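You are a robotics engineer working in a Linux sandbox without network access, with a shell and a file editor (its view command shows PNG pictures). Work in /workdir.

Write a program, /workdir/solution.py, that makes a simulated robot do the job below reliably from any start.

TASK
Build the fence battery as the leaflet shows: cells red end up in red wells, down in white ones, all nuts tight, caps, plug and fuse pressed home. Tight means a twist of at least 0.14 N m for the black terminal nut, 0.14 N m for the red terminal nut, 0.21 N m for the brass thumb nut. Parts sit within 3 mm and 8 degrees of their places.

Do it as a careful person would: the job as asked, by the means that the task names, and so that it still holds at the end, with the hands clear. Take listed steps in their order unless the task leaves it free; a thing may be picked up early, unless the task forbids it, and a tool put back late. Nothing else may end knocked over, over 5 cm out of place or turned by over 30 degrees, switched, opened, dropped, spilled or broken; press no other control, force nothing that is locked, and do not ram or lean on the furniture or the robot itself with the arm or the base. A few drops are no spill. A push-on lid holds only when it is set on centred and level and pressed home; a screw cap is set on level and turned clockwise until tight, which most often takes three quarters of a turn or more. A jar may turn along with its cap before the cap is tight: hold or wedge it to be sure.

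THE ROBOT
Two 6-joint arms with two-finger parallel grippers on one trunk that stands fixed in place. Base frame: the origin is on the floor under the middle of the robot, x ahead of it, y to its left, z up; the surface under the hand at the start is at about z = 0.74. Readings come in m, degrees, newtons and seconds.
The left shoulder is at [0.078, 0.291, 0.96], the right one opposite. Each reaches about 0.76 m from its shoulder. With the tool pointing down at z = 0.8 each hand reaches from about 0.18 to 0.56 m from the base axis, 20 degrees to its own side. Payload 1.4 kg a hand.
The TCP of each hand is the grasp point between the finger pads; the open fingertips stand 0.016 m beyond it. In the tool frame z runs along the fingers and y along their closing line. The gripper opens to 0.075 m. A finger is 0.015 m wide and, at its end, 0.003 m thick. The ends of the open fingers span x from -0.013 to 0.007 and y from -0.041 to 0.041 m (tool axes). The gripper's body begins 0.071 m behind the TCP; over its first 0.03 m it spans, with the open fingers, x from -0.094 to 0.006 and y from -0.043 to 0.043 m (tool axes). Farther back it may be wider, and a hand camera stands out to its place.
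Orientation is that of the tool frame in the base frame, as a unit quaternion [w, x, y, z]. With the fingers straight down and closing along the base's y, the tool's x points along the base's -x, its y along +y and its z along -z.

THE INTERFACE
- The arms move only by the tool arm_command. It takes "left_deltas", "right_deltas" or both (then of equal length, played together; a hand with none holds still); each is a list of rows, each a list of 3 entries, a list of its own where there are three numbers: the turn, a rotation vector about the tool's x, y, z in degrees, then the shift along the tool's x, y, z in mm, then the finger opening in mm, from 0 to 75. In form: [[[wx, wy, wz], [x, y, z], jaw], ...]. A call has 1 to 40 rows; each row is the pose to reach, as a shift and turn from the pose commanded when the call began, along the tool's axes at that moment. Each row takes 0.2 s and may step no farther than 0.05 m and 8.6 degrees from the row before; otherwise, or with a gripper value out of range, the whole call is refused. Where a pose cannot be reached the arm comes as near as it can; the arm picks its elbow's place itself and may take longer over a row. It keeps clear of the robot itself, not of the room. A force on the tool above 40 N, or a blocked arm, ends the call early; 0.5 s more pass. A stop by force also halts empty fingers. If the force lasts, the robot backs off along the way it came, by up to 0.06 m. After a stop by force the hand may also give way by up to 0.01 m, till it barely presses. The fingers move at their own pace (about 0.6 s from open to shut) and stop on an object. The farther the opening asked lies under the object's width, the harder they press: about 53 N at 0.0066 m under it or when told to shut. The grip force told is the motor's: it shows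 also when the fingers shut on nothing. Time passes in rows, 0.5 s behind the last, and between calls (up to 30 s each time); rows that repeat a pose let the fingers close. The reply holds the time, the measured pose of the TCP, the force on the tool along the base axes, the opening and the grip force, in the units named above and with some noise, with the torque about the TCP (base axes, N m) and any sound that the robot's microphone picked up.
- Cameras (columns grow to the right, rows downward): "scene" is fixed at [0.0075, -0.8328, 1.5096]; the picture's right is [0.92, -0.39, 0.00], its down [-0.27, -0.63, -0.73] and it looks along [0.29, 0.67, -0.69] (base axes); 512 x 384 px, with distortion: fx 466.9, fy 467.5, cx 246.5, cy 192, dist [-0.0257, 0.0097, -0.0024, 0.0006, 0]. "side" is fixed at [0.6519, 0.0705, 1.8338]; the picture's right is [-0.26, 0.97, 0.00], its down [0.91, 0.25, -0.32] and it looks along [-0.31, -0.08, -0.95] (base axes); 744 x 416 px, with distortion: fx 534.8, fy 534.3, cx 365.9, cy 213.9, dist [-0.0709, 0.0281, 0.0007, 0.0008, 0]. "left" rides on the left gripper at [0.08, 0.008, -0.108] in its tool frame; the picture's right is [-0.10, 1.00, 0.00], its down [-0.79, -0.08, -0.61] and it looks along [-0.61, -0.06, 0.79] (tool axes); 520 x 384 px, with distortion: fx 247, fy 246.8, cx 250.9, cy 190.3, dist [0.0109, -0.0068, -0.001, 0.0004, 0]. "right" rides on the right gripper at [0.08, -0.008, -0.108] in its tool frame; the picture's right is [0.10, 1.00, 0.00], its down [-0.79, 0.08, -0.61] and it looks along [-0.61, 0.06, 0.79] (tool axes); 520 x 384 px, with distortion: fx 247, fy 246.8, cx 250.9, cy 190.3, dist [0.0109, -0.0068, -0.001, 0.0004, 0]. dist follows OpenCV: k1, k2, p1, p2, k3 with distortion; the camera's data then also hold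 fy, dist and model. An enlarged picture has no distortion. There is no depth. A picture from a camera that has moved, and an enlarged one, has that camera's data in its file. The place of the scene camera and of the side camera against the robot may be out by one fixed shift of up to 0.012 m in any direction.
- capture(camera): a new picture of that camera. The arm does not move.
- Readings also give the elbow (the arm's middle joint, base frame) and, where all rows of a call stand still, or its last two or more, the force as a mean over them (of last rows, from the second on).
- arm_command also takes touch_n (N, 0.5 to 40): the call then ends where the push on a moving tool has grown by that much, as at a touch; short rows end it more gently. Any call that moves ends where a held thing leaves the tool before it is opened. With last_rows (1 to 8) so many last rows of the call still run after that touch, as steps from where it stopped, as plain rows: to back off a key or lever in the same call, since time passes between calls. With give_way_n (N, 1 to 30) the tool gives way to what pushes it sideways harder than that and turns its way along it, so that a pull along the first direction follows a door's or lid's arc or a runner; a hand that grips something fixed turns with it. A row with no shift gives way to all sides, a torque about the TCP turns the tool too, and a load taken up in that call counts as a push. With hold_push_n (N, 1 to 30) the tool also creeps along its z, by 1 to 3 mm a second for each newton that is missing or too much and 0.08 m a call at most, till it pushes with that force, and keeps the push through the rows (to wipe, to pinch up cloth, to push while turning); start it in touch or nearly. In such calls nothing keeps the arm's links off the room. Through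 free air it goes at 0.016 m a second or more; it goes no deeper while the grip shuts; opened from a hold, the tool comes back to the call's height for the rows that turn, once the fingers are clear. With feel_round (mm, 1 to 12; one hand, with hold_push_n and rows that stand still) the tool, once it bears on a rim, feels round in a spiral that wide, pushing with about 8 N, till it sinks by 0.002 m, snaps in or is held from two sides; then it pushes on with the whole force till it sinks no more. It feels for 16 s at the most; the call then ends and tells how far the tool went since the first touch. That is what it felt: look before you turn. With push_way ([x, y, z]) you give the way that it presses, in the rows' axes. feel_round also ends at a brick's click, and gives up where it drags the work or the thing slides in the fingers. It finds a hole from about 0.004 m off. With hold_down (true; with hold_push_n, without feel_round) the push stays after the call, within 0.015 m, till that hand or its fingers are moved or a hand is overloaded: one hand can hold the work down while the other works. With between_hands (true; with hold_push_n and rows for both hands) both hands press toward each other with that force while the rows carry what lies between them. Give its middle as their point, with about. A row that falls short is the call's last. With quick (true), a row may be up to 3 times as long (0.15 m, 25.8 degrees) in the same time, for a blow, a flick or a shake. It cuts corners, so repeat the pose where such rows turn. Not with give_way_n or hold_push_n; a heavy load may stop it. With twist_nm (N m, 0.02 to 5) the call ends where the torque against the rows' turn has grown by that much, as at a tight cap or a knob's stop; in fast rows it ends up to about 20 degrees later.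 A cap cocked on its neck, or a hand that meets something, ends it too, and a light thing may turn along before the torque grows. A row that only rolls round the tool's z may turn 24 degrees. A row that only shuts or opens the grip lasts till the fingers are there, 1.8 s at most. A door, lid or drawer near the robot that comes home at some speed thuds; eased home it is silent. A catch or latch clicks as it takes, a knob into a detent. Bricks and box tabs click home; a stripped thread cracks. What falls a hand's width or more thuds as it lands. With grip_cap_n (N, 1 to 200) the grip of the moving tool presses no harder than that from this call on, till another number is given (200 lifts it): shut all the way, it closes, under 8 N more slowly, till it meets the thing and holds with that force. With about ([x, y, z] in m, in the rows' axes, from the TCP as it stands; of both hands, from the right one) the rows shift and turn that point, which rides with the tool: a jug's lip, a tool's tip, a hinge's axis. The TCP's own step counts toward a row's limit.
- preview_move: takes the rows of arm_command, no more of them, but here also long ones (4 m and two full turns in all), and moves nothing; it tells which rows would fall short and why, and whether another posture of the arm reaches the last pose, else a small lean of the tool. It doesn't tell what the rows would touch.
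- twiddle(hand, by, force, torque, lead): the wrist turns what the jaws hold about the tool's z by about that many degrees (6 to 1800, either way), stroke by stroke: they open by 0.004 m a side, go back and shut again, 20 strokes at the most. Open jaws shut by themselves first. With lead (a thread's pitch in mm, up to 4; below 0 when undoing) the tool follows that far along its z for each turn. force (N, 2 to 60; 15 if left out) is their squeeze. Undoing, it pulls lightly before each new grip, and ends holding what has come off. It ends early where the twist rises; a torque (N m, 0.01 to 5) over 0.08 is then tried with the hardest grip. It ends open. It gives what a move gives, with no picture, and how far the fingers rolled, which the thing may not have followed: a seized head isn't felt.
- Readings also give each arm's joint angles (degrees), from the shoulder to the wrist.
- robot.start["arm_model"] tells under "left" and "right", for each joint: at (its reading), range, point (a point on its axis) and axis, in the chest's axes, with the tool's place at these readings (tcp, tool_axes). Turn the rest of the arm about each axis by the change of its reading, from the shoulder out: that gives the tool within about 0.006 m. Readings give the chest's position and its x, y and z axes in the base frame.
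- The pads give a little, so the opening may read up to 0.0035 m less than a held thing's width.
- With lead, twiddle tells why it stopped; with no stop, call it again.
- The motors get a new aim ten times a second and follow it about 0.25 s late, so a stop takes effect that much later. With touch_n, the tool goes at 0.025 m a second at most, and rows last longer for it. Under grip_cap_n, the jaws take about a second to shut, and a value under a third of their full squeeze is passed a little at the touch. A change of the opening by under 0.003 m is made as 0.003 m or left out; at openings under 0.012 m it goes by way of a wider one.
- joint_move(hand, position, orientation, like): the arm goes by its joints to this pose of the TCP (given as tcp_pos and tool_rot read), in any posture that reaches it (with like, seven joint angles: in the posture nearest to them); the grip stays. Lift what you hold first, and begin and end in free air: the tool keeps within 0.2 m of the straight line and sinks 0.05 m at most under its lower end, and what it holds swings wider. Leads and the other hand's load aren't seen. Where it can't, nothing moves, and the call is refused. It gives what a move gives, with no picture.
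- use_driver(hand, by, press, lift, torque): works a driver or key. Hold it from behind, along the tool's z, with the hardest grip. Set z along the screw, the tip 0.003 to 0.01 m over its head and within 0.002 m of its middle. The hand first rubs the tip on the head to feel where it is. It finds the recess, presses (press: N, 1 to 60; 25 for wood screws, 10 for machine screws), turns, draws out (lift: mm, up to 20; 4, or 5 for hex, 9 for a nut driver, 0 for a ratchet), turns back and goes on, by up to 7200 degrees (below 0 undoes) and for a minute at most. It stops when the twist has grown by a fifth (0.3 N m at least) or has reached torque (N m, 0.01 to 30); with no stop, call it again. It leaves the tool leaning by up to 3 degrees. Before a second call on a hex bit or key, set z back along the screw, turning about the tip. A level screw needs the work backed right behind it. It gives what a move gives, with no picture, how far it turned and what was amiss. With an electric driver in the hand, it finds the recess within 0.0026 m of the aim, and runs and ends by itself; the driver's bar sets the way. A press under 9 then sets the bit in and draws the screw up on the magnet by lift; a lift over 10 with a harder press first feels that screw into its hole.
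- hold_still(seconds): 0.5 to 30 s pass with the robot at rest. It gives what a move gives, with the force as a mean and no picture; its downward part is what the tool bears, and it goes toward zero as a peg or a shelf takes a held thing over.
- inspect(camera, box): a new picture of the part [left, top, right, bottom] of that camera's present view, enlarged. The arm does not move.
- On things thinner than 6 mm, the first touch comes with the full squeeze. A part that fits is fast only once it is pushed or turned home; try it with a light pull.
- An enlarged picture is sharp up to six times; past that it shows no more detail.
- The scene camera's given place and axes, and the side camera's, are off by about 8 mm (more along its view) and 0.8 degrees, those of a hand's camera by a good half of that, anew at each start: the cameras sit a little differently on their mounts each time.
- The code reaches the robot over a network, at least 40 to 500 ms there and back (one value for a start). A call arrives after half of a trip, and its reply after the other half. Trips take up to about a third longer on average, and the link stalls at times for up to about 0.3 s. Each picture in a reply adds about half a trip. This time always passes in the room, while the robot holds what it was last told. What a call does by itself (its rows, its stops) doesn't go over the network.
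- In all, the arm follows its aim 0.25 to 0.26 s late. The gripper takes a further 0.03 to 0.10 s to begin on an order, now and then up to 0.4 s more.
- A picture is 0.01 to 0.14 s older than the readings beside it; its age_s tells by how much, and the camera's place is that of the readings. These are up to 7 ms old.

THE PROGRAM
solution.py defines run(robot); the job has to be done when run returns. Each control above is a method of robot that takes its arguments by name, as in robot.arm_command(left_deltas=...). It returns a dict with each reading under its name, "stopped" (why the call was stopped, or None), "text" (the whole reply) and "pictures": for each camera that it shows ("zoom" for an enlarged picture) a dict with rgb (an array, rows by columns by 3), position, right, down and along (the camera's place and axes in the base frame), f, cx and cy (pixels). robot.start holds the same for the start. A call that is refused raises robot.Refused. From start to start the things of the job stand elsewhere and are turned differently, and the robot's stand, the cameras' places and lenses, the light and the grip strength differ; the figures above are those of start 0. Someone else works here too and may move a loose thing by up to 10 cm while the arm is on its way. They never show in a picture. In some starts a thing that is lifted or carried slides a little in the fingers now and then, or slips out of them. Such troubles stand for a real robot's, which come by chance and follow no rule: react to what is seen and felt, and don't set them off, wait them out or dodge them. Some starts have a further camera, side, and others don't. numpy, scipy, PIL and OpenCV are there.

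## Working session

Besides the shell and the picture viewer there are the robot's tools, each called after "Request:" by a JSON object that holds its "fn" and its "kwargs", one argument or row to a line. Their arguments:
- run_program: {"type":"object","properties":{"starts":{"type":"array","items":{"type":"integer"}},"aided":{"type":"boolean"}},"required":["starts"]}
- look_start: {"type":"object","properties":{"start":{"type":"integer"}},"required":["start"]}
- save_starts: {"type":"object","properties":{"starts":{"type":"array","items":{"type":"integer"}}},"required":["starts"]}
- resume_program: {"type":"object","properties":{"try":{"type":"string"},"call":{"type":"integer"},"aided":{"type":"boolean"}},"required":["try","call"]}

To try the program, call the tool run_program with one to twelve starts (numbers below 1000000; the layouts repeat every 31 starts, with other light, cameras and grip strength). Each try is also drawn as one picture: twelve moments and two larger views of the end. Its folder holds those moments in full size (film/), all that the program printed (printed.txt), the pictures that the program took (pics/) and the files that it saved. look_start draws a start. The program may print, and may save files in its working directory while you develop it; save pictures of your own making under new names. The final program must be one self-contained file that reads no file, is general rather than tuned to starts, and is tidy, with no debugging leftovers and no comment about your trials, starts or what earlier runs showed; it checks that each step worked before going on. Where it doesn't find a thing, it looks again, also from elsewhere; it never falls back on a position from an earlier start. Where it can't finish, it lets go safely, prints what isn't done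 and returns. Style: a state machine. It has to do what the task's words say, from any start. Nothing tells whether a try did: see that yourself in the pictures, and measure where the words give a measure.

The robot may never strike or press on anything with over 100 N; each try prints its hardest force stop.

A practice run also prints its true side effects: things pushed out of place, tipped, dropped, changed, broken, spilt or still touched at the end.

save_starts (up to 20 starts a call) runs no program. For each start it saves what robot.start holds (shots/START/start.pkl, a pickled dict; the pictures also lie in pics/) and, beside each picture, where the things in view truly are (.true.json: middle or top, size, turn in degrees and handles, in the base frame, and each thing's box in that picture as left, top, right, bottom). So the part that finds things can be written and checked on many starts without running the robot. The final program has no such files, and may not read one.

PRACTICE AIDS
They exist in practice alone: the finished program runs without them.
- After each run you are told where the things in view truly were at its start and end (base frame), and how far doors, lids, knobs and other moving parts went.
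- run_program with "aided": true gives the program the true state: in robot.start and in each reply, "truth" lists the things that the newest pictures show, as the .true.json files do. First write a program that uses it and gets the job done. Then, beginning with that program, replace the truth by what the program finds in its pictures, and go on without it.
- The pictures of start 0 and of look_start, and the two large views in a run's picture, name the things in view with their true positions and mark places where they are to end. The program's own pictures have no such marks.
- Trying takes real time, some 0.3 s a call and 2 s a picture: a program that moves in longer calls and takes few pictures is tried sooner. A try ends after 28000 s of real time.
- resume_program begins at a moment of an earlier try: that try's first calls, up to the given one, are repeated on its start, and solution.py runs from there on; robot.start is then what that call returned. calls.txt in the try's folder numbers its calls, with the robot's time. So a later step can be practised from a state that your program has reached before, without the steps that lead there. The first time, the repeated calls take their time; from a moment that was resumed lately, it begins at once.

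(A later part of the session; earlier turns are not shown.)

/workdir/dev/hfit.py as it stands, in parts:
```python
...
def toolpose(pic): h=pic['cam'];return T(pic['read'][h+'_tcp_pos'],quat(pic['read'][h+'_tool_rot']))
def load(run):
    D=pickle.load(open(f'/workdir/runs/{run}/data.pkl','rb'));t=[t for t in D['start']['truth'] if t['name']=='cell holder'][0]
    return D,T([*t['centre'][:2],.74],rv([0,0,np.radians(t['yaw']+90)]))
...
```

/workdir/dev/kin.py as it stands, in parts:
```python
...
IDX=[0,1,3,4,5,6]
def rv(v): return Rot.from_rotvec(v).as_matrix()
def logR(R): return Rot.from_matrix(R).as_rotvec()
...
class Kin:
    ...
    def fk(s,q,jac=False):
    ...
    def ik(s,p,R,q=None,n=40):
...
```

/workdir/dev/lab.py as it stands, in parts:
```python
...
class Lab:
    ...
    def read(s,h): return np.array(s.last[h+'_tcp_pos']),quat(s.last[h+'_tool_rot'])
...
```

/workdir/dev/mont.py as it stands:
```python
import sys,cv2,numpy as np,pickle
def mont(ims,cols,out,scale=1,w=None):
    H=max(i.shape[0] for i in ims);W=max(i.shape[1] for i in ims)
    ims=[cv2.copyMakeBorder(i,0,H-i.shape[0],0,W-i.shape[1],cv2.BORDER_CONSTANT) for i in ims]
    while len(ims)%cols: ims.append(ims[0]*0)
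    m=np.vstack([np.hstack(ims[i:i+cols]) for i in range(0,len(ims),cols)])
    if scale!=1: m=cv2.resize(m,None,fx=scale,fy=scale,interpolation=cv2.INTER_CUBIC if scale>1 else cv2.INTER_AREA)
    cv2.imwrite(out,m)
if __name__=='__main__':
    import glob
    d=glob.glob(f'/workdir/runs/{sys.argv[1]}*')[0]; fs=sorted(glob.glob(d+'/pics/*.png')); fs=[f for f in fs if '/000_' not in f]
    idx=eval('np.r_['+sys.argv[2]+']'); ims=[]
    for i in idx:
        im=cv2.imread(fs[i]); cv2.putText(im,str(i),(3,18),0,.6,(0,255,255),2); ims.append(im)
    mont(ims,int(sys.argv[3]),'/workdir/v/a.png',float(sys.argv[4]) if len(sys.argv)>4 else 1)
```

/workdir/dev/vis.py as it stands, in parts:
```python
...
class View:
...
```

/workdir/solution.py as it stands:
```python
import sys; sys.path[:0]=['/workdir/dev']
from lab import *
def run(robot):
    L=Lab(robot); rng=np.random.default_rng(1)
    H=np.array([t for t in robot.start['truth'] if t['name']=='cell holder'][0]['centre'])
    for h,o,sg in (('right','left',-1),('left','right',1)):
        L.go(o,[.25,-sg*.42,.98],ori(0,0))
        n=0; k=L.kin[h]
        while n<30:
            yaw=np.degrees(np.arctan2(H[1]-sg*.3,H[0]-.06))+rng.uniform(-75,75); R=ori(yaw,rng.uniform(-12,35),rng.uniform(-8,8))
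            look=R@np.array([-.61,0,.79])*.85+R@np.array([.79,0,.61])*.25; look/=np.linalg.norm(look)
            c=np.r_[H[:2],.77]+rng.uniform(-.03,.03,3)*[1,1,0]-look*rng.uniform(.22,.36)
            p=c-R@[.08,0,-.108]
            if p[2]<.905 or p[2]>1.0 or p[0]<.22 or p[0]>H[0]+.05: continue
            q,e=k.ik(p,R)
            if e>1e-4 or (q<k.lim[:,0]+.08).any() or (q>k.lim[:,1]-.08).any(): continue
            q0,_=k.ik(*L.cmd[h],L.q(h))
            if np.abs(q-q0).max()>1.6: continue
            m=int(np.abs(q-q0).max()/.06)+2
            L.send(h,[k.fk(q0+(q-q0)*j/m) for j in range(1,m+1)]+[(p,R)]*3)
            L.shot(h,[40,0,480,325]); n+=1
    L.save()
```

```bash
cd /workdir; cat > dev/err.py <<'E'
from ba import *
from kin import Kin,IDX
par,poses=pickle.load(open('/workdir/dev/ba.pkl','rb'))
def frames(k,q):
    R=np.eye(3);t=np.zeros(3);out=[(R,k.pt[0])]
    for i in range(6):
        Ri=rv(k.ax[i]*(q[i]-k.q0[i])); t=t+R@(k.pt[i]-Ri@k.pt[i]); R=R@Ri;out.append((R,R@k.pt[i]+t))
    return out
def skew(v): return np.array([[0,-v[2],v[1]],[v[2],0,-v[0]],[-v[1],v[0],0]])
n=0;DATA=[]
for run in('009_start3','009_start0'):
    D,H=load(run)
    for hi,h in enumerate(('right','left')):
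        k=Kin(D['start'],h);pics=D['pics'][hi*30:hi*30+30];C=poses[n:n+30];n+=30
        mount=[inv(toolpose(p))@View(p).read for p in pics];m=T(np.mean([x[:3,3] for x in mount],0),Rot.from_matrix([x[:3,:3] for x in mount]).mean().as_matrix())
        B={};Y=[];Qs=[]
        for p,c in zip(pics,C):
            t=View(p).read@inv(m);q=k.ik(t[:3,3],t[:3,:3],np.radians(np.array(p['read'][h+'_joint angles'])[IDX]))[0];f=k.ik(*p['cmd'],q)[0]-q;Qs.append(q)
            tt=c@inv(m);Y.append(np.r_[tt[:3,3]-t[:3,3],logR(tt[:3,:3]@t[:3,:3].T)])
            P,R,J=k.fk(q,True);g=J.T@np.r_[0,0,-1,np.cross(R@[-.045,0,-.12],[0,0,-1])]
            blk=lambda R,o:np.block([[R,-skew(P-o)@R],[0*R,R]])
            F=frames(k,q)
            b=dict(off=J,grav=J*g*3,bl=J*np.sign(f),fr=J*f*100,sin=np.c_[J*np.sin(q),J*np.cos(q)],sin2=np.c_[J*np.sin(2*q),J*np.cos(2*q)],tool=blk(R,P)*[.3,.3,.3,1,1,1],world=blk(np.eye(3),H[:3,3])*[.1,.1,.1,.001,.001,.2],worldtcp=np.vstack([np.zeros((3,3)),np.eye(3)]))
            for i in range(6): b['link%d'%i]=blk(*F[i])*[.2,.2,.2,1,1,1]
            for a in b: B.setdefault(a,[]).append(b[a])
        Y=np.array(Y);W=np.array([1,1,1,.25,.25,.25])/3e-4
        print(run,h,'world err mean',Y.mean(0)*[1e3,1e3,1e3,57.3,57.3,57.3],'sd',Y.std(0)*[1e3,1e3,1e3,57.3,57.3,57.3])
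        def solve(keys,show=0):
            A=np.concatenate([np.array(B[a]) for a in keys],2)*W[:,None];y=(Y*W).ravel();A=A.reshape(180,-1)
            x=np.linalg.solve(A.T@A+np.eye(A.shape[1])/.04**2,A.T@y);r=(y-A@x).reshape(30,6)/W
            if show:
                print('  ',keys,r.std(0)*[1e3,1e3,1e3,57.3,57.3,57.3]);i=0
                for a in keys:
                    w=B[a][0].shape[1]
                    if show>1: print('       ',a,np.degrees(x[i:i+w]))
                    i+=w
            return np.sum((r*W)**2)
        keys=['off','tool','world'];solve(keys,1)
        for it in range(3):
            a=min([a for a in B if a not in keys],key=lambda a:solve(keys+[a]));keys.append(a);solve(keys,1+(it==2))
E
time python3 dev/err.py
```

```text
009_start3 right world err mean [ -0.23 -14.52  -1.27  -1.89   2.73   0.42] sd [2.01 2.7  1.93 0.53 0.13 0.18]
   ['off', 'tool', 'world'] [0.6  0.82 0.94 0.1  0.15 0.18]
   ['off', 'tool', 'world', 'bl'] [0.36 0.37 0.65 0.08 0.11 0.16]
   ['off', 'tool', 'world', 'bl', 'link0'] [0.33 0.29 0.33 0.06 0.1  0.09]
   ['off', 'tool', 'world', 'bl', 'link0', 'worldtcp'] [0.31 0.28 0.25 0.06 0.09 0.06]
        off [-0.25  0.69  0.1   2.95 -1.76 -0.03]
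        tool [-0.2  -1.08 -1.95  0.3  -0.    0.13]
        world [ 1.31 -0.31 -0.39  0.    0.    0.93]
        bl [-0.16 -0.08  0.   -0.01 -0.09 -0.09]
        link0 [ 2.63 -0.63 -0.78 -0.55 -0.25 -0.25]
        worldtcp [-0.32 -0.94  0.43]
009_start3 left world err mean [-6.12 17.   -7.07  0.63  4.43  3.41] sd [1.74 2.08 2.73 0.48 0.59 0.35]
   ['off', 'tool', 'world'] [0.7  1.11 1.07 0.1  0.12 0.15]
   ['off', 'tool', 'world', 'bl'] [0.43 0.39 0.98 0.09 0.08 0.13]
   ['off', 'tool', 'world', 'bl', 'link0'] [0.35 0.26 0.42 0.08 0.07 0.06]
   ['off', 'tool', 'world', 'bl', 'link0', 'sin2'] [0.3  0.27 0.32 0.08 0.07 0.05]
        off [-0.22  1.43 -0.5   4.45 -2.24  2.  ]
        tool [ 1.   -0.14 -0.89 -0.45 -0.27 -1.98]
        world [ 1.63  0.68 -0.79 -0.   -0.   -1.65]
        bl [-0.18 -0.1  -0.03 -0.03 -0.09 -0.07]
        link0 [ 3.27  1.36 -1.58  0.09 -1.33  0.22]
        sin2 [-0.3  -0.17 -0.1   0.    0.29 -0.01  0.04 -0.25 -0.13 -0.13  0.22 -0.02]
009_start0 right world err mean [-3.68 13.61 -6.18  3.83 -2.65 -2.33] sd [3.08 2.45 2.8  0.86 0.65 0.3 ]
   ['off', 'tool', 'world'] [0.67 0.64 0.74 0.08 0.2  0.16]
   ['off', 'tool', 'world', 'bl'] [0.42 0.44 0.66 0.09 0.15 0.11]
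   ['off', 'tool', 'world', 'bl', 'link0'] [0.37 0.29 0.31 0.06 0.1  0.05]
   ['off', 'tool', 'world', 'bl', 'link0', 'sin2'] [0.24 0.23 0.33 0.06 0.09 0.04]
        off [-0.01 -0.26 -0.25 -4.   -1.47  1.55]
        tool [-0.69  1.22  1.61 -0.03 -0.09  1.37]
        world [-1.98 -1.11 -0.1   0.   -0.   -0.15]
        bl [-0.16 -0.02 -0.02 -0.03 -0.1  -0.05]
        link0 [-3.97 -2.23 -0.2  -0.62 -0.4  -0.01]
        sin2 [ 0.18  0.18  0.14  0.29  0.14 -0.03  0.09  0.31  0.24  0.19  0.    0.  ]
009_start0 left world err mean [ 7.76  2.74 -9.13  2.6   0.3  -1.88] sd [2.65 3.97 0.78 0.53 0.25 0.16]
   ['off', 'tool', 'world'] [0.87 0.73 0.73 0.09 0.16 0.17]
   ['off', 'tool', 'world', 'bl'] [0.43 0.25 0.6  0.07 0.13 0.12]
   ['off', 'tool', 'world', 'bl', 'link0'] [0.39 0.25 0.39 0.06 0.11 0.06]
   ['off', 'tool', 'world', 'bl', 'link0', 'link4'] [0.34 0.22 0.37 0.06 0.11 0.06]
        off [-0.03  0.43 -0.31  0.81 -0.07 -1.2 ]
        tool [-1.11  0.17  0.68 -0.07 -0.17  1.18]
        world [ 0.6  -0.38 -0.59 -0.   -0.   -0.18]
        bl [-0.17 -0.06  0.01  0.01 -0.1  -0.06]
        link0 [ 1.2  -0.75 -1.19  0.69 -0.23  0.03]
        link4 [-0.2   0.72  0.89  0.49  0.65  0.25]
real	0m0.800s
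user	0m0.749s
sys	0m0.241s
```

```bash
cd /workdir
mkdir -p src; cat > src/a_geom.py <<'E'
import cv2
import numpy as np
from scipy.spatial import ConvexHull
from scipy.spatial.transform import Rotation

MM = 1e-3
DEG = np.pi / 180
UP = np.array([0., 0., 1.])
TABLE_Z = 0.740
TRAY_Z = 0.749


class Trouble(Exception):
    """A step did not work."""


# ---------------------------------------------------------------- rigid motions

def skew(v):
    return np.array([[0, -v[2], v[1]], [v[2], 0, -v[0]], [-v[1], v[0], 0]])


def turn(v):
    """Rotation matrix of a rotation vector."""
    angle = np.sqrt(v[0] ** 2 + v[1] ** 2 + v[2] ** 2)
    if angle < 1e-12:
        return np.eye(3)
    k = skew(v) / angle
    return np.eye(3) + np.sin(angle) * k + (1 - np.cos(angle)) * k @ k


def rotvec(rot):
    return Rotation.from_matrix(rot).as_rotvec()


def frame(pos=(0, 0, 0), rot=np.eye(3)):
    m = np.eye(4)
    m[:3, :3], m[:3, 3] = rot, pos
    return m


def level(pos, yaw=0.):
    return frame(pos, turn(UP * yaw))


def inv(m):
    return frame(-m[:3, :3].T @ m[:3, 3], m[:3, :3].T)


def apply(m, points):
    return np.asarray(points) @ m[:3, :3].T + m[:3, 3]


def screw(x):
    return frame(x[:3], turn(x[3:]))


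def gap(a, b):
    """Shift and turn from frame a to frame b, along the outer axes."""
    return np.r_[b[:3, 3] - a[:3, 3], rotvec(b[:3, :3] @ a[:3, :3].T)]


def moved(m, x):
    """Frame m shifted (and, with six numbers, turned about its origin) along the outer axes."""
    return frame(m[:3, 3] + x[:3], turn(x[3:]) @ m[:3, :3] if len(x) > 3 else m[:3, :3])


def yaw_of(m):
    return np.arctan2(m[1, 0], m[0, 0])


def lean_of(m):
    return np.arccos(np.clip(m[2, 2], -1, 1))


def wrap(angle, period=2 * np.pi):
    return (angle + period / 2) % period - period / 2


def unit(v):
    return v / (np.linalg.norm(v, axis=-1, keepdims=True) + 1e-12)


def pointing(yaw, tilt):
    """Tool axes: fingers down, tilted ahead along the heading yaw, closing line level."""
    return turn(UP * yaw) @ turn([0, -tilt, 0]) @ np.diag([-1., 1., -1.])


# ---------------------------------------------------------------- solids and ray casting

COLOURS = dict(
    yellow=(225, 195, 50), red=(200, 50, 45), white=(230, 230, 225), black=(55, 52, 52),
    steel=(160, 155, 155), blue=(55, 105, 180), brass=(175, 135, 45), copper=(190, 105, 50),
    green=(40, 170, 75), orange=(240, 125, 35), wood=(215, 165, 105), table=(105, 135, 105),
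    glass=(165, 180, 185), finger=(60, 60, 63))


class Prism:
    """An upright cylinder (size: radius) or box (size: two half widths), given in mm.

    edges names the outlines that show in pictures: top, bottom, sides, hole."""

    def __init__(self, size, z0, z1, colour, at=(0, 0), hole=0, edges='ts'):
        self.size, self.hole, self.at = (np.array(v, float) * MM for v in (size, hole, at))
        self.round = self.size.ndim == 0
        self.z0, self.z1, self.colour, self.edges = z0 * MM, z1 * MM, colour, edges

    @staticmethod
    def _between(start, way, low, high):
        way = np.where(np.abs(way) < 1e-9, 1e-9, way)
        a, b = (low - start) / way, (high - start) / way
        return np.minimum(a, b), np.maximum(a, b)

    def _walls(self, eye, rays, size):
        q = eye[:2] - self.at
        if not self.round:
            a, b = self._between(q, rays[:, :2], -size, size)
            return a.max(1), b.min(1)
        a, b = (rays[:, :2] ** 2).sum(1) + 1e-12, rays[:, :2] @ q
        disc = b * b - a * (q @ q - size ** 2)
        root = np.sqrt(np.maximum(disc, 0))
        return np.where(disc > 0, (-b - root) / a, np.inf), (-b + root) / a

    def hit(self, eye, rays):
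        """Where the rays enter and leave, and how bright the face is that they meet."""
        a, b = self._walls(eye, rays, self.size)
        za, zb = self._between(eye[2], rays[:, 2], self.z0, self.z1)
        enter, shade = np.maximum(a, za), np.where(za > a, 1., .75)
        if self.hole.any():
            h0, h1 = self._walls(eye, rays, self.hole)
            inside = (h0 <= enter) & (enter < h1)
            enter, shade = np.where(inside, h1, enter), np.where(inside, .5, shade)
        return enter, np.minimum(b, zb), shade

    def _loop(self, size, z, step):
        if self.round:
            a = np.linspace(0, 2 * np.pi, max(13, int(2 * np.pi * size / step)))
            ring = self.at + size * np.c_[np.cos(a), np.sin(a)]
            p = np.c_[ring, np.full(len(a), z)][:-1]
            return [(p, np.c_[-np.sin(a), np.cos(a), 0 * a][:-1])]
        c = self.at + size * np.array([[1, 1], [-1, 1], [-1, -1], [1, -1], [1, 1]])
        return [segment([*p, z], [*q, z], step) for p, q in zip(c, c[1:])]

    def outline(self, eye, step):
        parts = []
        for key, size, z in (('t', self.size, self.z1), ('b', self.size, self.z0), ('h', self.hole, self.z1)):
            if key in self.edges:
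                parts += self._loop(size, z, step)
        if 's' in self.edges:
            q = eye[:2] - self.at
            if not self.round:
                feet = self.size * np.array([[1, 1], [-1, 1], [-1, -1], [1, -1]])
            elif np.linalg.norm(q) > 1.2 * self.size:
                a = np.arctan2(q[1], q[0]) + np.array([1, -1]) * np.arccos(self.size / np.linalg.norm(q))
                feet = self.size * np.c_[np.cos(a), np.sin(a)]
            else:
                feet = np.zeros((0, 2))
            parts += [segment([*c, self.z0], [*c, self.z1], step) for c in feet + self.at]
        return parts

    def distance(self, points):
        q = points[..., :2] - self.at
        side = (np.linalg.norm(q, axis=-1, keepdims=True) if self.round else np.abs(q)) - self.size
        z = points[..., 2:]
        d = np.concatenate([side, np.maximum(self.z0 - z, z - self.z1)], -1)
        return np.linalg.norm(np.maximum(d, 0), axis=-1) + np.minimum(d.max(-1), 0)


class Hull:
    """The convex solid round some corners (mm), with the lines of it that show in pictures."""

    def __init__(self, corners, colour, lines=()):
        self.planes = np.unique(ConvexHull(np.array(corners) * MM).equations.round(7), axis=0)
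        self.colour, self.lines = colour, np.array(lines, float) * MM

    def hit(self, eye, rays):
        slope = rays @ self.planes[:, :3].T
        slope = np.where(np.abs(slope) < 1e-9, 1e-9, slope)
        t = -(self.planes[:, :3] @ eye + self.planes[:, 3]) / slope
        return np.where(slope < 0, t, -np.inf).max(1), np.where(slope > 0, t, np.inf).min(1), np.ones(len(rays))

    def outline(self, eye, step):
        return [segment(a, b, step) for a, b in self.lines]

    def distance(self, points):
        return (points @ self.planes[:, :3].T + self.planes[:, 3]).max(-1)


def segment(a, b, step):
    a, b = np.array(a), np.array(b)
    n = max(1, int(np.linalg.norm(b - a) / step))
    return a + np.outer((np.arange(n) + .5) / n, b - a), np.tile(unit(b - a), (n, 1))


def cast(scene, eye, rays):
    """Distance and plain colour of what the rays meet first in a list of (pose, solids)."""
    depth, colour = np.full(len(rays), np.inf), np.full((len(rays), 3), 110.)
    for pose, solids in scene:
        start, ways = apply(inv(pose), eye), rays @ pose[:3, :3]
        for solid in solids:
            enter, leave, shade = solid.hit(start, ways)
            first = (enter < leave) & (enter > 0) & (enter < depth)
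            depth[first] = enter[first]
            colour[first] = np.outer(shade[first], COLOURS[solid.colour])
    return depth, colour


def distance(scene, points):
    """How far each point is from the nearest solid of the scene."""
    nearest = np.full(points.shape[:-1], np.inf)
    for pose, solids in scene:
        local = apply(inv(pose), points)
        for solid in solids:
            nearest = np.minimum(nearest, solid.distance(local))
    return nearest

E
cat > src/c_vision.py <<'E'

# ---------------------------------------------------------------- pictures

class View:
    """A picture without distortion and the pose of the camera that took it."""

    def __init__(self, picture):
        self.rgb, self.f = picture['rgb'], picture['f']
        self.centre = np.array([picture['cx'], picture['cy']])
        if 'dist' in picture:
            lens = np.array([[self.f, 0, picture['cx']], [0, picture['fy'], picture['cy']], [0, 0, 1]])
            plain = np.array([[self.f, 0, picture['cx']], [0, self.f, picture['cy']], [0, 0, 1]])
            self.rgb = cv2.undistort(self.rgb, lens, np.array(picture['dist'], float), None, plain)
        axes = np.c_[picture['right'], picture['down'], picture['along']]
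        self.read = frame(picture['position'], Rotation.from_matrix(axes).as_matrix())
        self.pose = self.read
        self.smooth = cv2.GaussianBlur(self.rgb.astype(np.float32), (0, 0), .8)
        self.riders = []

    def pixels(self, points):
        q = apply(inv(self.pose), points)
        return self.centre + self.f * q[..., :2] / np.maximum(q[..., 2:], MM)

    def rays(self, uv):
        uv = np.reshape(uv, (-1, 2))
        return unit(np.c_[(uv - self.centre) / self.f, np.ones(len(uv))] @ self.pose[:3, :3].T)

    def ground(self, uv, z):
        """The points at height z that these pixels show."""
        rays, eye = self.rays(uv), self.pose[:3, 3]
        return eye + rays * ((z - eye[2]) / np.minimum(rays[:, 2:], -.05))

    def colours(self, uv):
        uv = uv.astype(np.float32)
        return cv2.remap(self.smooth, uv[..., 0], uv[..., 1], cv2.INTER_LINEAR, borderMode=cv2.BORDER_REPLICATE)

    def inside(self, uv, rim=3):
        return (uv > rim).all(-1) & (uv < np.array(self.rgb.shape[1::-1]) - 1 - rim).all(-1)

    def carried(self):
        """The solids that ride with the camera: the fingers and what they hold."""
        return [(self.pose @ pose, solids) for pose, solids in self.riders]


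class Edges:
    """Points on the outline of a thing that a view should show, with the colour step across each."""

    def __init__(self, view, pose, solids, others, step):
        eye = view.pose[:3, 3]
        parts = [(*part, np.full(len(part[0]), k)) for k, solid in enumerate(solids)
                 for part in solid.outline(apply(inv(pose), eye), step)]
        points, along, owner = (np.concatenate(x) for x in zip(*parts))
        world = apply(pose, points)
        uv = view.pixels(world)
        keep = view.inside(uv) & ((world - eye) @ view.pose[:3, 2] > .02)
        points, along, owner, world, uv = (x[keep] for x in (points, along, owner, world, uv))
        normal = unit(view.pixels(apply(pose, points + along * 1e-4)) - uv)[:, ::-1] * [-1, 1]
        probes = np.vstack([uv + normal * side for side in (.3, -.3, 2.5, -2.5)])
        depth, colour = cast([(pose, solids)] + others + view.carried(), eye, view.rays(probes))
        depth, colour = depth.reshape(4, -1), colour.reshape(4, -1, 3)
        far, change = np.linalg.norm(world - eye, axis=1), colour[0] - colour[1]
        keep = ((depth[:2].max(0) > far - 1.5 * MM) & (depth[:2].min(0) > far - 4 * MM)
                & (np.linalg.norm(change, axis=1) > 45) & (np.abs(colour[:2] - colour[2:]).sum((0, 2)) < 1))
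        self.view, self.pose = view, pose
        self.points, self.owner, self.uv, self.normal, self.change = (
            x[keep] for x in (points, owner, uv, normal, unit(change)))

    def __len__(self):
        return len(self.points)

    def _step(self, a, b):
        return ((a - b) / ((a + b).mean(2, keepdims=True) + 60) * self.change[:, None]).sum(2)

    def peaks(self, reach):
        """Offsets across the outline at which the picture has such a step, and how clear each is."""
        offsets = np.arange(-reach - 2, reach + 2.1, .5)
        line = self.view.colours(self.uv[:, None] + self.normal[:, None] * offsets[:, None])
        step = np.maximum(self._step(line[:, 4:], line[:, :-4]), 0)
        a, m, b = step[:, :-2], step[:, 1:-1], step[:, 2:]
        peak = (m > a) & (m >= b) & (m > .025)
        place = offsets[3:-3] + peak * .25 * (a - b) / np.minimum(a + b - 2 * m, -1e-6)
        return place, peak * np.minimum(m / .15, 1) * np.minimum(m / (m.max(1, keepdims=True) + 1e-6) + .3, 1)

    def slopes(self):
        """Pixels across the outline for each unit of shift and turn of the thing."""
        return np.stack([((self.view.pixels(apply(self.pose @ screw(x), self.points)) - self.uv) * self.normal).sum(1)
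                         for x in np.eye(6) * 1e-5], 1) / 1e-5

    def best_shift(self, reach, stride):
        """The shift in the picture at which the outline fits best, and how well (0 to 1)."""
        if len(self) < 8:
            return np.zeros(2), 0.
        steps = np.arange(-int(reach / stride), int(reach / stride) + 1) * stride
        shifts = np.stack(np.meshgrid(steps, steps), -1).reshape(-1, 2)
        at, across = self.uv[:, None] + shifts, self.normal[:, None] * max(stride, 1.5)
        step = self._step(self.view.colours(at + across), self.view.colours(at - across))
        score = np.clip(step / .2, -.4, 1).mean(0)
        return shifts[score.argmax()], score.max()


class Fit:
    """The pose near a guess at which a thing's outline meets the edges in one or more views.

    spread holds the expected error of the guess along and about the thing's own axes."""

    def __init__(self, views, guess, solids, others, spread, reaches=(10, 5, 3), step=3 * MM):
        self.pose, self.score, self.info, self.count = guess, 0., np.zeros((6, 6)), 0
        prior, drift = np.diag(1 / np.asarray(spread, float) ** 2), np.zeros(6)
        for reach in reaches:
            self.edges = [e for e in (Edges(v, self.pose, solids, others, step) for v in views) if len(e)]
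            self.count = sum(map(len, self.edges))
            if self.count < 8:
                self.score = 0.
                return
            place, weight = (np.concatenate(x) for x in zip(*(e.peaks(reach) for e in self.edges)))
            slopes, x = np.concatenate([e.slopes() for e in self.edges]), np.zeros(6)
            for blur in np.geomspace(reach * .6, max(.6, reach * .15), 8):
                w = weight * np.exp(-.5 * ((place - (slopes @ x)[:, None]) / blur) ** 2)
                total = w.sum(1)
                self.found = total / (total + .15)
                weighted = slopes.T * self.found / (blur ** 2 + .3)
                self.info = weighted @ slopes
                x = np.linalg.solve(self.info + prior, weighted @ ((w * place).sum(1) / (total + 1e-9)) - prior @ drift)
            self.pose = self.pose @ screw(x)
            drift = gap(np.eye(4), inv(guess) @ self.pose)
            self.score = float(self.found.mean())

E
cat > src/d_arm.py <<'E'

# ---------------------------------------------------------------- one arm

JOINTS = [0, 1, 3, 4, 5, 6]
DEAD_BAND = np.array([.25, 1.2, 1.1, .75, .25, .6]) * DEG
CAMERA_SIZE = np.array([520, 384])


class Chain:
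    """Forward kinematics as the motors tell it."""

    def __init__(self, start, side):
        model, chest = start['arm_model'][side], np.array(start['chest position'])
        self.zero = np.array(model['at'])[JOINTS] * DEG
        self.low, self.high = (np.array(model['range'])[JOINTS] * DEG).T
        self.points, self.axes = np.array(model['point'])[JOINTS] + chest, unit(np.array(model['axis'])[JOINTS])
        self.tool = frame(model['tcp'] + chest, Rotation.from_matrix(np.transpose(model['tool_axes'])).as_matrix())

    def forward(self, q):
        """The tool's pose, and the joints' points and axes."""
        rot, pos, points, axes = np.eye(3), np.zeros(3), np.empty((6, 3)), np.empty((6, 3))
        for i in range(6):
            points[i], axes[i] = rot @ self.points[i] + pos, rot @ self.axes[i]
            rot = rot @ turn(self.axes[i] * (q[i] - self.zero[i]))
            pos = points[i] - rot @ self.points[i]
        return frame(pos, rot) @ self.tool, points, axes

    def jacobian(self, q):
        pose, points, axes = self.forward(q)
        return pose, np.vstack([np.cross(axes, pose[:3, 3] - points).T, axes.T])

    def inverse(self, goal, q):
        """Joint angles near q for a pose, and by how much they miss it."""
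        weight = np.array([1, 1, 1, .2, .2, .2])
        for _ in range(25):
            pose, jac = self.jacobian(q)
            miss, jac = gap(pose, goal) * weight, jac * weight[:, None]
            step = np.linalg.solve(jac.T @ jac + 1e-5 * np.eye(6), jac.T @ miss)
            last, q = q, np.clip(q + step * min(1, .5 / (np.abs(step).max() + 1e-9)), self.low, self.high)
            if np.abs(q - last).max() < 2e-5:
                break
        return q, np.linalg.norm(miss)


class Calibration:
    """Where the hand's camera truly is at given motor angles, learnt from views of a known thing.

    The unknowns: the arm's base, the camera's mount, and for each joint an offset, its play and a ripple."""

    SPREAD = np.r_[[12 * MM] * 3, .8 * DEG, .8 * DEG, 1.5 * DEG, [3 * MM] * 3, [.5 * DEG] * 3,
                   np.array([1, 1, 1, 3, 3, 3]) * DEG, [.04 * DEG] * 6, [.15 * DEG] * 12]
    USUAL = np.r_[np.zeros(18), np.array([.17, .06, .01, .02, .095, .07]) * DEG, np.zeros(12)]
    NOISE = np.r_[[.4 * MM] * 3, [.07 * DEG] * 3]

    def __init__(self, chain, mount):
        self.chain, self.mount = chain, mount
        self.x, self.seen = self.USUAL.copy(), []

    @staticmethod
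    def _terms(q, way):
        return np.hstack([np.eye(6), np.diag(-way), np.diag(np.sin(2 * q)), np.diag(np.cos(2 * q))])

    def offsets(self, q, way):
        return self._terms(q, way) @ self.x[12:]

    def base(self):
        foot = frame(self.chain.points[0])
        return foot @ screw(self.x[:6]) @ inv(foot)

    def true_mount(self):
        return self.mount @ screw(self.x[6:12])

    def camera(self, q, way):
        return self.base() @ self.chain.forward(q + self.offsets(q, way))[0] @ self.true_mount()

    def _slopes(self, q, way):
        pose, base = self.camera(q, way), self.base()
        _, points, axes = self.chain.forward(q + self.offsets(q, way))
        points, axes = apply(base, points), axes @ base[:3, :3].T
        joints = np.vstack([np.cross(axes, pose[:3, 3] - points).T, axes.T])
        foot = np.eye(6)
        foot[:3, 3:] = -skew(pose[:3, 3] - points[0])
        return pose, np.hstack([foot, np.kron(np.eye(2), pose[:3, :3]), joints @ self._terms(q, way)])

    def learn(self, q, way, pose, covariance):
        self.seen = self.seen[:14] + self.seen[14:][-45:]
        self.seen.append((q, way, pose, np.linalg.inv(covariance + np.diag(self.NOISE ** 2))))
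        for _ in range(3 if len(self.seen) < 6 else 1):
            normal, pull = np.diag(self.SPREAD ** -2.), (self.USUAL - self.x) / self.SPREAD ** 2
            for q, way, pose, weight in self.seen:
                guess, slopes = self._slopes(q, way)
                miss = gap(guess, pose)
                trust = 1 / (1 + miss @ weight @ miss / 40) if len(self.seen) > 5 else 1
                normal += trust * slopes.T @ weight @ slopes
                pull += trust * slopes.T @ weight @ miss
            self.x = self.x + np.linalg.solve(normal, pull)


class Arm:
    """Moves one arm in true coordinates and takes pictures with its camera."""

    def __init__(self, robot, side):
        self.robot, self.side, self.sign = robot, side, 1 if side == 'left' else -1
        self.chain = Chain(robot.start, side)
        self.q, self.way, self.jaw, self.load = self.chain.zero, np.zeros(6), 75., None
        self._note(robot.start)
        self.aim = self.q.copy()
        first = View(robot.start['pictures'][side])
        self.lens = first.f, first.centre
        self.mount = inv(self.chain.forward(self.q)[0]) @ first.read
        self.calibration = Calibration(self.chain, self.mount)
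        self.tool_in_camera = inv(self.mount)

    # -- readings

    def _note(self, reply):
        self.reply = reply
        q = np.array(reply[self.side + '_joint angles'])[JOINTS] * DEG
        pose, jac = self.chain.jacobian(q)
        miss = reply[self.side + '_tcp_pos'] - pose[:3, 3]
        self.q = q + jac[:3].T @ np.linalg.solve(jac[:3] @ jac[:3].T + .02 * np.eye(3), miss)
        self.opening = reply[self.side + '_opening'] / MM
        self.force = np.array(reply.get(self.side + '_mean force', reply[self.side + '_force']))

    def tool_at(self, q, way=np.zeros(6)):
        return self.calibration.camera(q, way) @ self.tool_in_camera

    def tool(self):
        return self.tool_at(self.q, self.way)

    def solve(self, goal, near=None, way=np.zeros(6)):
        """Motor angles that put the true tool at goal, and by how much they miss it."""
        cal = self.calibration
        plain = inv(cal.base()) @ goal @ inv(cal.true_mount() @ self.tool_in_camera)
        near = self.aim if near is None else near
        link, miss = self.chain.inverse(plain, near + cal.offsets(near, way))
        q = link - cal.offsets(link - cal.offsets(link, way), way)
        return q, miss + np.maximum(np.maximum(self.chain.low - q, q - self.chain.high), 0).max() * .2

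    # -- motion

    def send(self, aims, jaw=None, **options):
        """Play a list of aims for the motors, one row each; True if they all ran."""
        self.jaw = self.jaw if jaw is None else float(np.clip(jaw, 0, 75))
        for i in range(0, len(aims), 40):
            chunk, back = aims[i:i + 40], inv(self.chain.forward(self.aim)[0])
            steps = [back @ self.chain.forward(q)[0] for q in chunk]
            rows = [[(rotvec(s[:3, :3]) / DEG).tolist(), (s[:3, 3] / MM).tolist(), self.jaw] for s in steps]
            self._note(self.robot.arm_command(**{self.side + '_deltas': rows}, **options))
            for before, after in zip([self.aim] + chunk, chunk):
                self.way = np.clip(self.way + (after - before) / (DEAD_BAND + .1 * DEG), -1, 1)
            self.aim = chunk[-1]
            if self.reply['stopped']:
                self.aim = self.q.copy()
                return False
        return True

    def rows(self, waypoints, pace=1.):
        """Aims along straight lines in joint space, in steps that a row may take."""
        aims, last = [], self.aim
        for q in waypoints:
            jac = self.chain.jacobian((q + last) / 2)[1] @ (q - last)
            size = max(np.linalg.norm(jac[:3]) / .036, np.linalg.norm(jac[3:]) / (7 * DEG), np.abs(q - last).max() / .16)
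            n = max(1, int(np.ceil(size / pace)))
            aims += [last + (q - last) * k / n for k in range(1, n + 1)]
            last = q
        return aims

    def line(self, start, goal, q, step=.02):
        """Motor angles along the straight way between two true poses."""
        way, path = gap(start, goal), []
        n = max(1, int(np.ceil(max(np.linalg.norm(way[:3]) / step, np.linalg.norm(way[3:]) / (7 * DEG)))))
        for k in range(1, n + 1):
            q = self.solve(moved(start, way * k / n), q)[0]
            path.append(q)
        return path

    def set_jaw(self, jaw, rows=3, **options):
        self.send([self.aim] * rows, jaw, **options)

    # -- pictures

    def look(self, points=None, zoom=6.):
        """A picture, enlarged round the given true points if there are any."""
        f, centre = self.lens
        low, high = np.zeros(2), CAMERA_SIZE
        if points is not None:
            p = apply(inv(self.calibration.camera(self.q, self.way)), points)
            uv = np.clip(centre + f * p[:, :2] / np.maximum(p[:, 2:], .02), 0, CAMERA_SIZE)
            half = CAMERA_SIZE / 2 * np.clip((np.ptp(uv, axis=0) / CAMERA_SIZE).max(), 1 / zoom, 1)
            middle = np.clip((uv.min(0) + uv.max(0)) / 2, half, CAMERA_SIZE - half)
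            low, high = middle - half, middle + half
        view = View(self.robot.inspect(camera=self.side, box=[round(v) for v in (*low, *high)])['pictures']['zoom'])
        view.q, view.way = self.chain.inverse(view.read @ inv(self.mount), self.q)[0], self.way.copy()
        view.pose = self.calibration.camera(view.q, view.way)
        view.riders = [(self.tool_in_camera, gripper_shadow(self.opening))]
        if self.load:
            view.riders.append((self.tool_in_camera @ self.load.in_hand, self.load.solids))
        return view

E
cat > src/b_models.py <<'E'

# ---------------------------------------------------------------- the things (mm)

WELLS = [((x, y), colour) for x in (50, 2) for y, colour in ((76, 'red'), (28, 'white'), (-28, 'red'), (-76, 'white'))]
POSTS = [(26, 52), (26, -52)]
TERMINALS = dict(black=(-62, 98.2), red=(-62, -98.2))
SOCKET, FUSE_SLOT = (-62, -34.1), (-62, 34.1)

HOLDER = [Prism((85, 135), 0, 4, 'steel', edges='t'), Prism((52, 105), 4, 12.2, 'black', (26, 0), edges='t'),
          Prism((21.9, 124.5), 4, 47, 'yellow', (-62, 0)),
          Prism(12.5, 47, 61.2, 'steel', SOCKET, hole=8, edges='th'), Prism((5.4, 15.1), 47, 62, 'black', FUSE_SLOT, edges='tsb')]
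HOLDER += [Prism(21, 12.2, 33, colour, at, hole=15.8, edges='tsh') for at, colour in WELLS]
HOLDER += [s for at in POSTS for s in (Prism((5.7, 5.7), 12.2, 90.3, 'black', at), Prism(3.8, 90.3, 129, 'steel', at))]
HOLDER += [s for colour, at in TERMINALS.items()
           for s in (Prism(15.5, 47, 50.6, colour, at, edges='tb'), Prism(3, 47, 65, 'brass', at, edges=''))]
TABLE = (np.eye(4), [Prism((3000, 3000), 700, TABLE_Z / MM, 'table', edges='')])


def gripper_shadow(opening, rim=3):
    """Solids that cover all that the gripper hides from its camera."""
    corners = [(x, y, 16 + rim) for x in (7 + rim, -13 - rim) for y in (-rim, 3 + rim)]
    corners += [(x, y, -75) for x in (7 + rim, -94) for y in (-rim, 32 + rim)]
    fingers = [Hull([(x, side * (opening / 2 + y), z) for x, y, z in corners], 'finger') for side in (1, -1)]
    return fingers + [Prism((55, 90), -200, -62, 'finger', (-45, 0), edges='')]

E
cat > build.py <<'E'
import glob
open('/workdir/core.py','w').write(''.join(open(f).read() for f in sorted(glob.glob('/workdir/src/*.py'))).rstrip()+'\n')
E
cat > dev/t_find.py <<'E'
import sys; sys.path[:0]=['/workdir','/workdir/dev']
from core import *; import pickle
from mont import mont
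ims=[]
for s in range(0,31):
    st=pickle.load(open(f'/workdir/shots/{s}/start.pkl','rb'))
    v=View(st['pictures']['right']);r,g,b=v.smooth.transpose(2,0,1)
    m=(b<.5*g)&(g>.72*r)&(g<1.1*r)&(r>70)
    im=v.rgb[...,::-1].copy();im[m]=(255,0,255);ims.append(im[:250])
mont(ims[:30],5,'/workdir/v/a.png',.7)
E
python3 build.py; python3 dev/t_find.py
```

```text
(no output)
```

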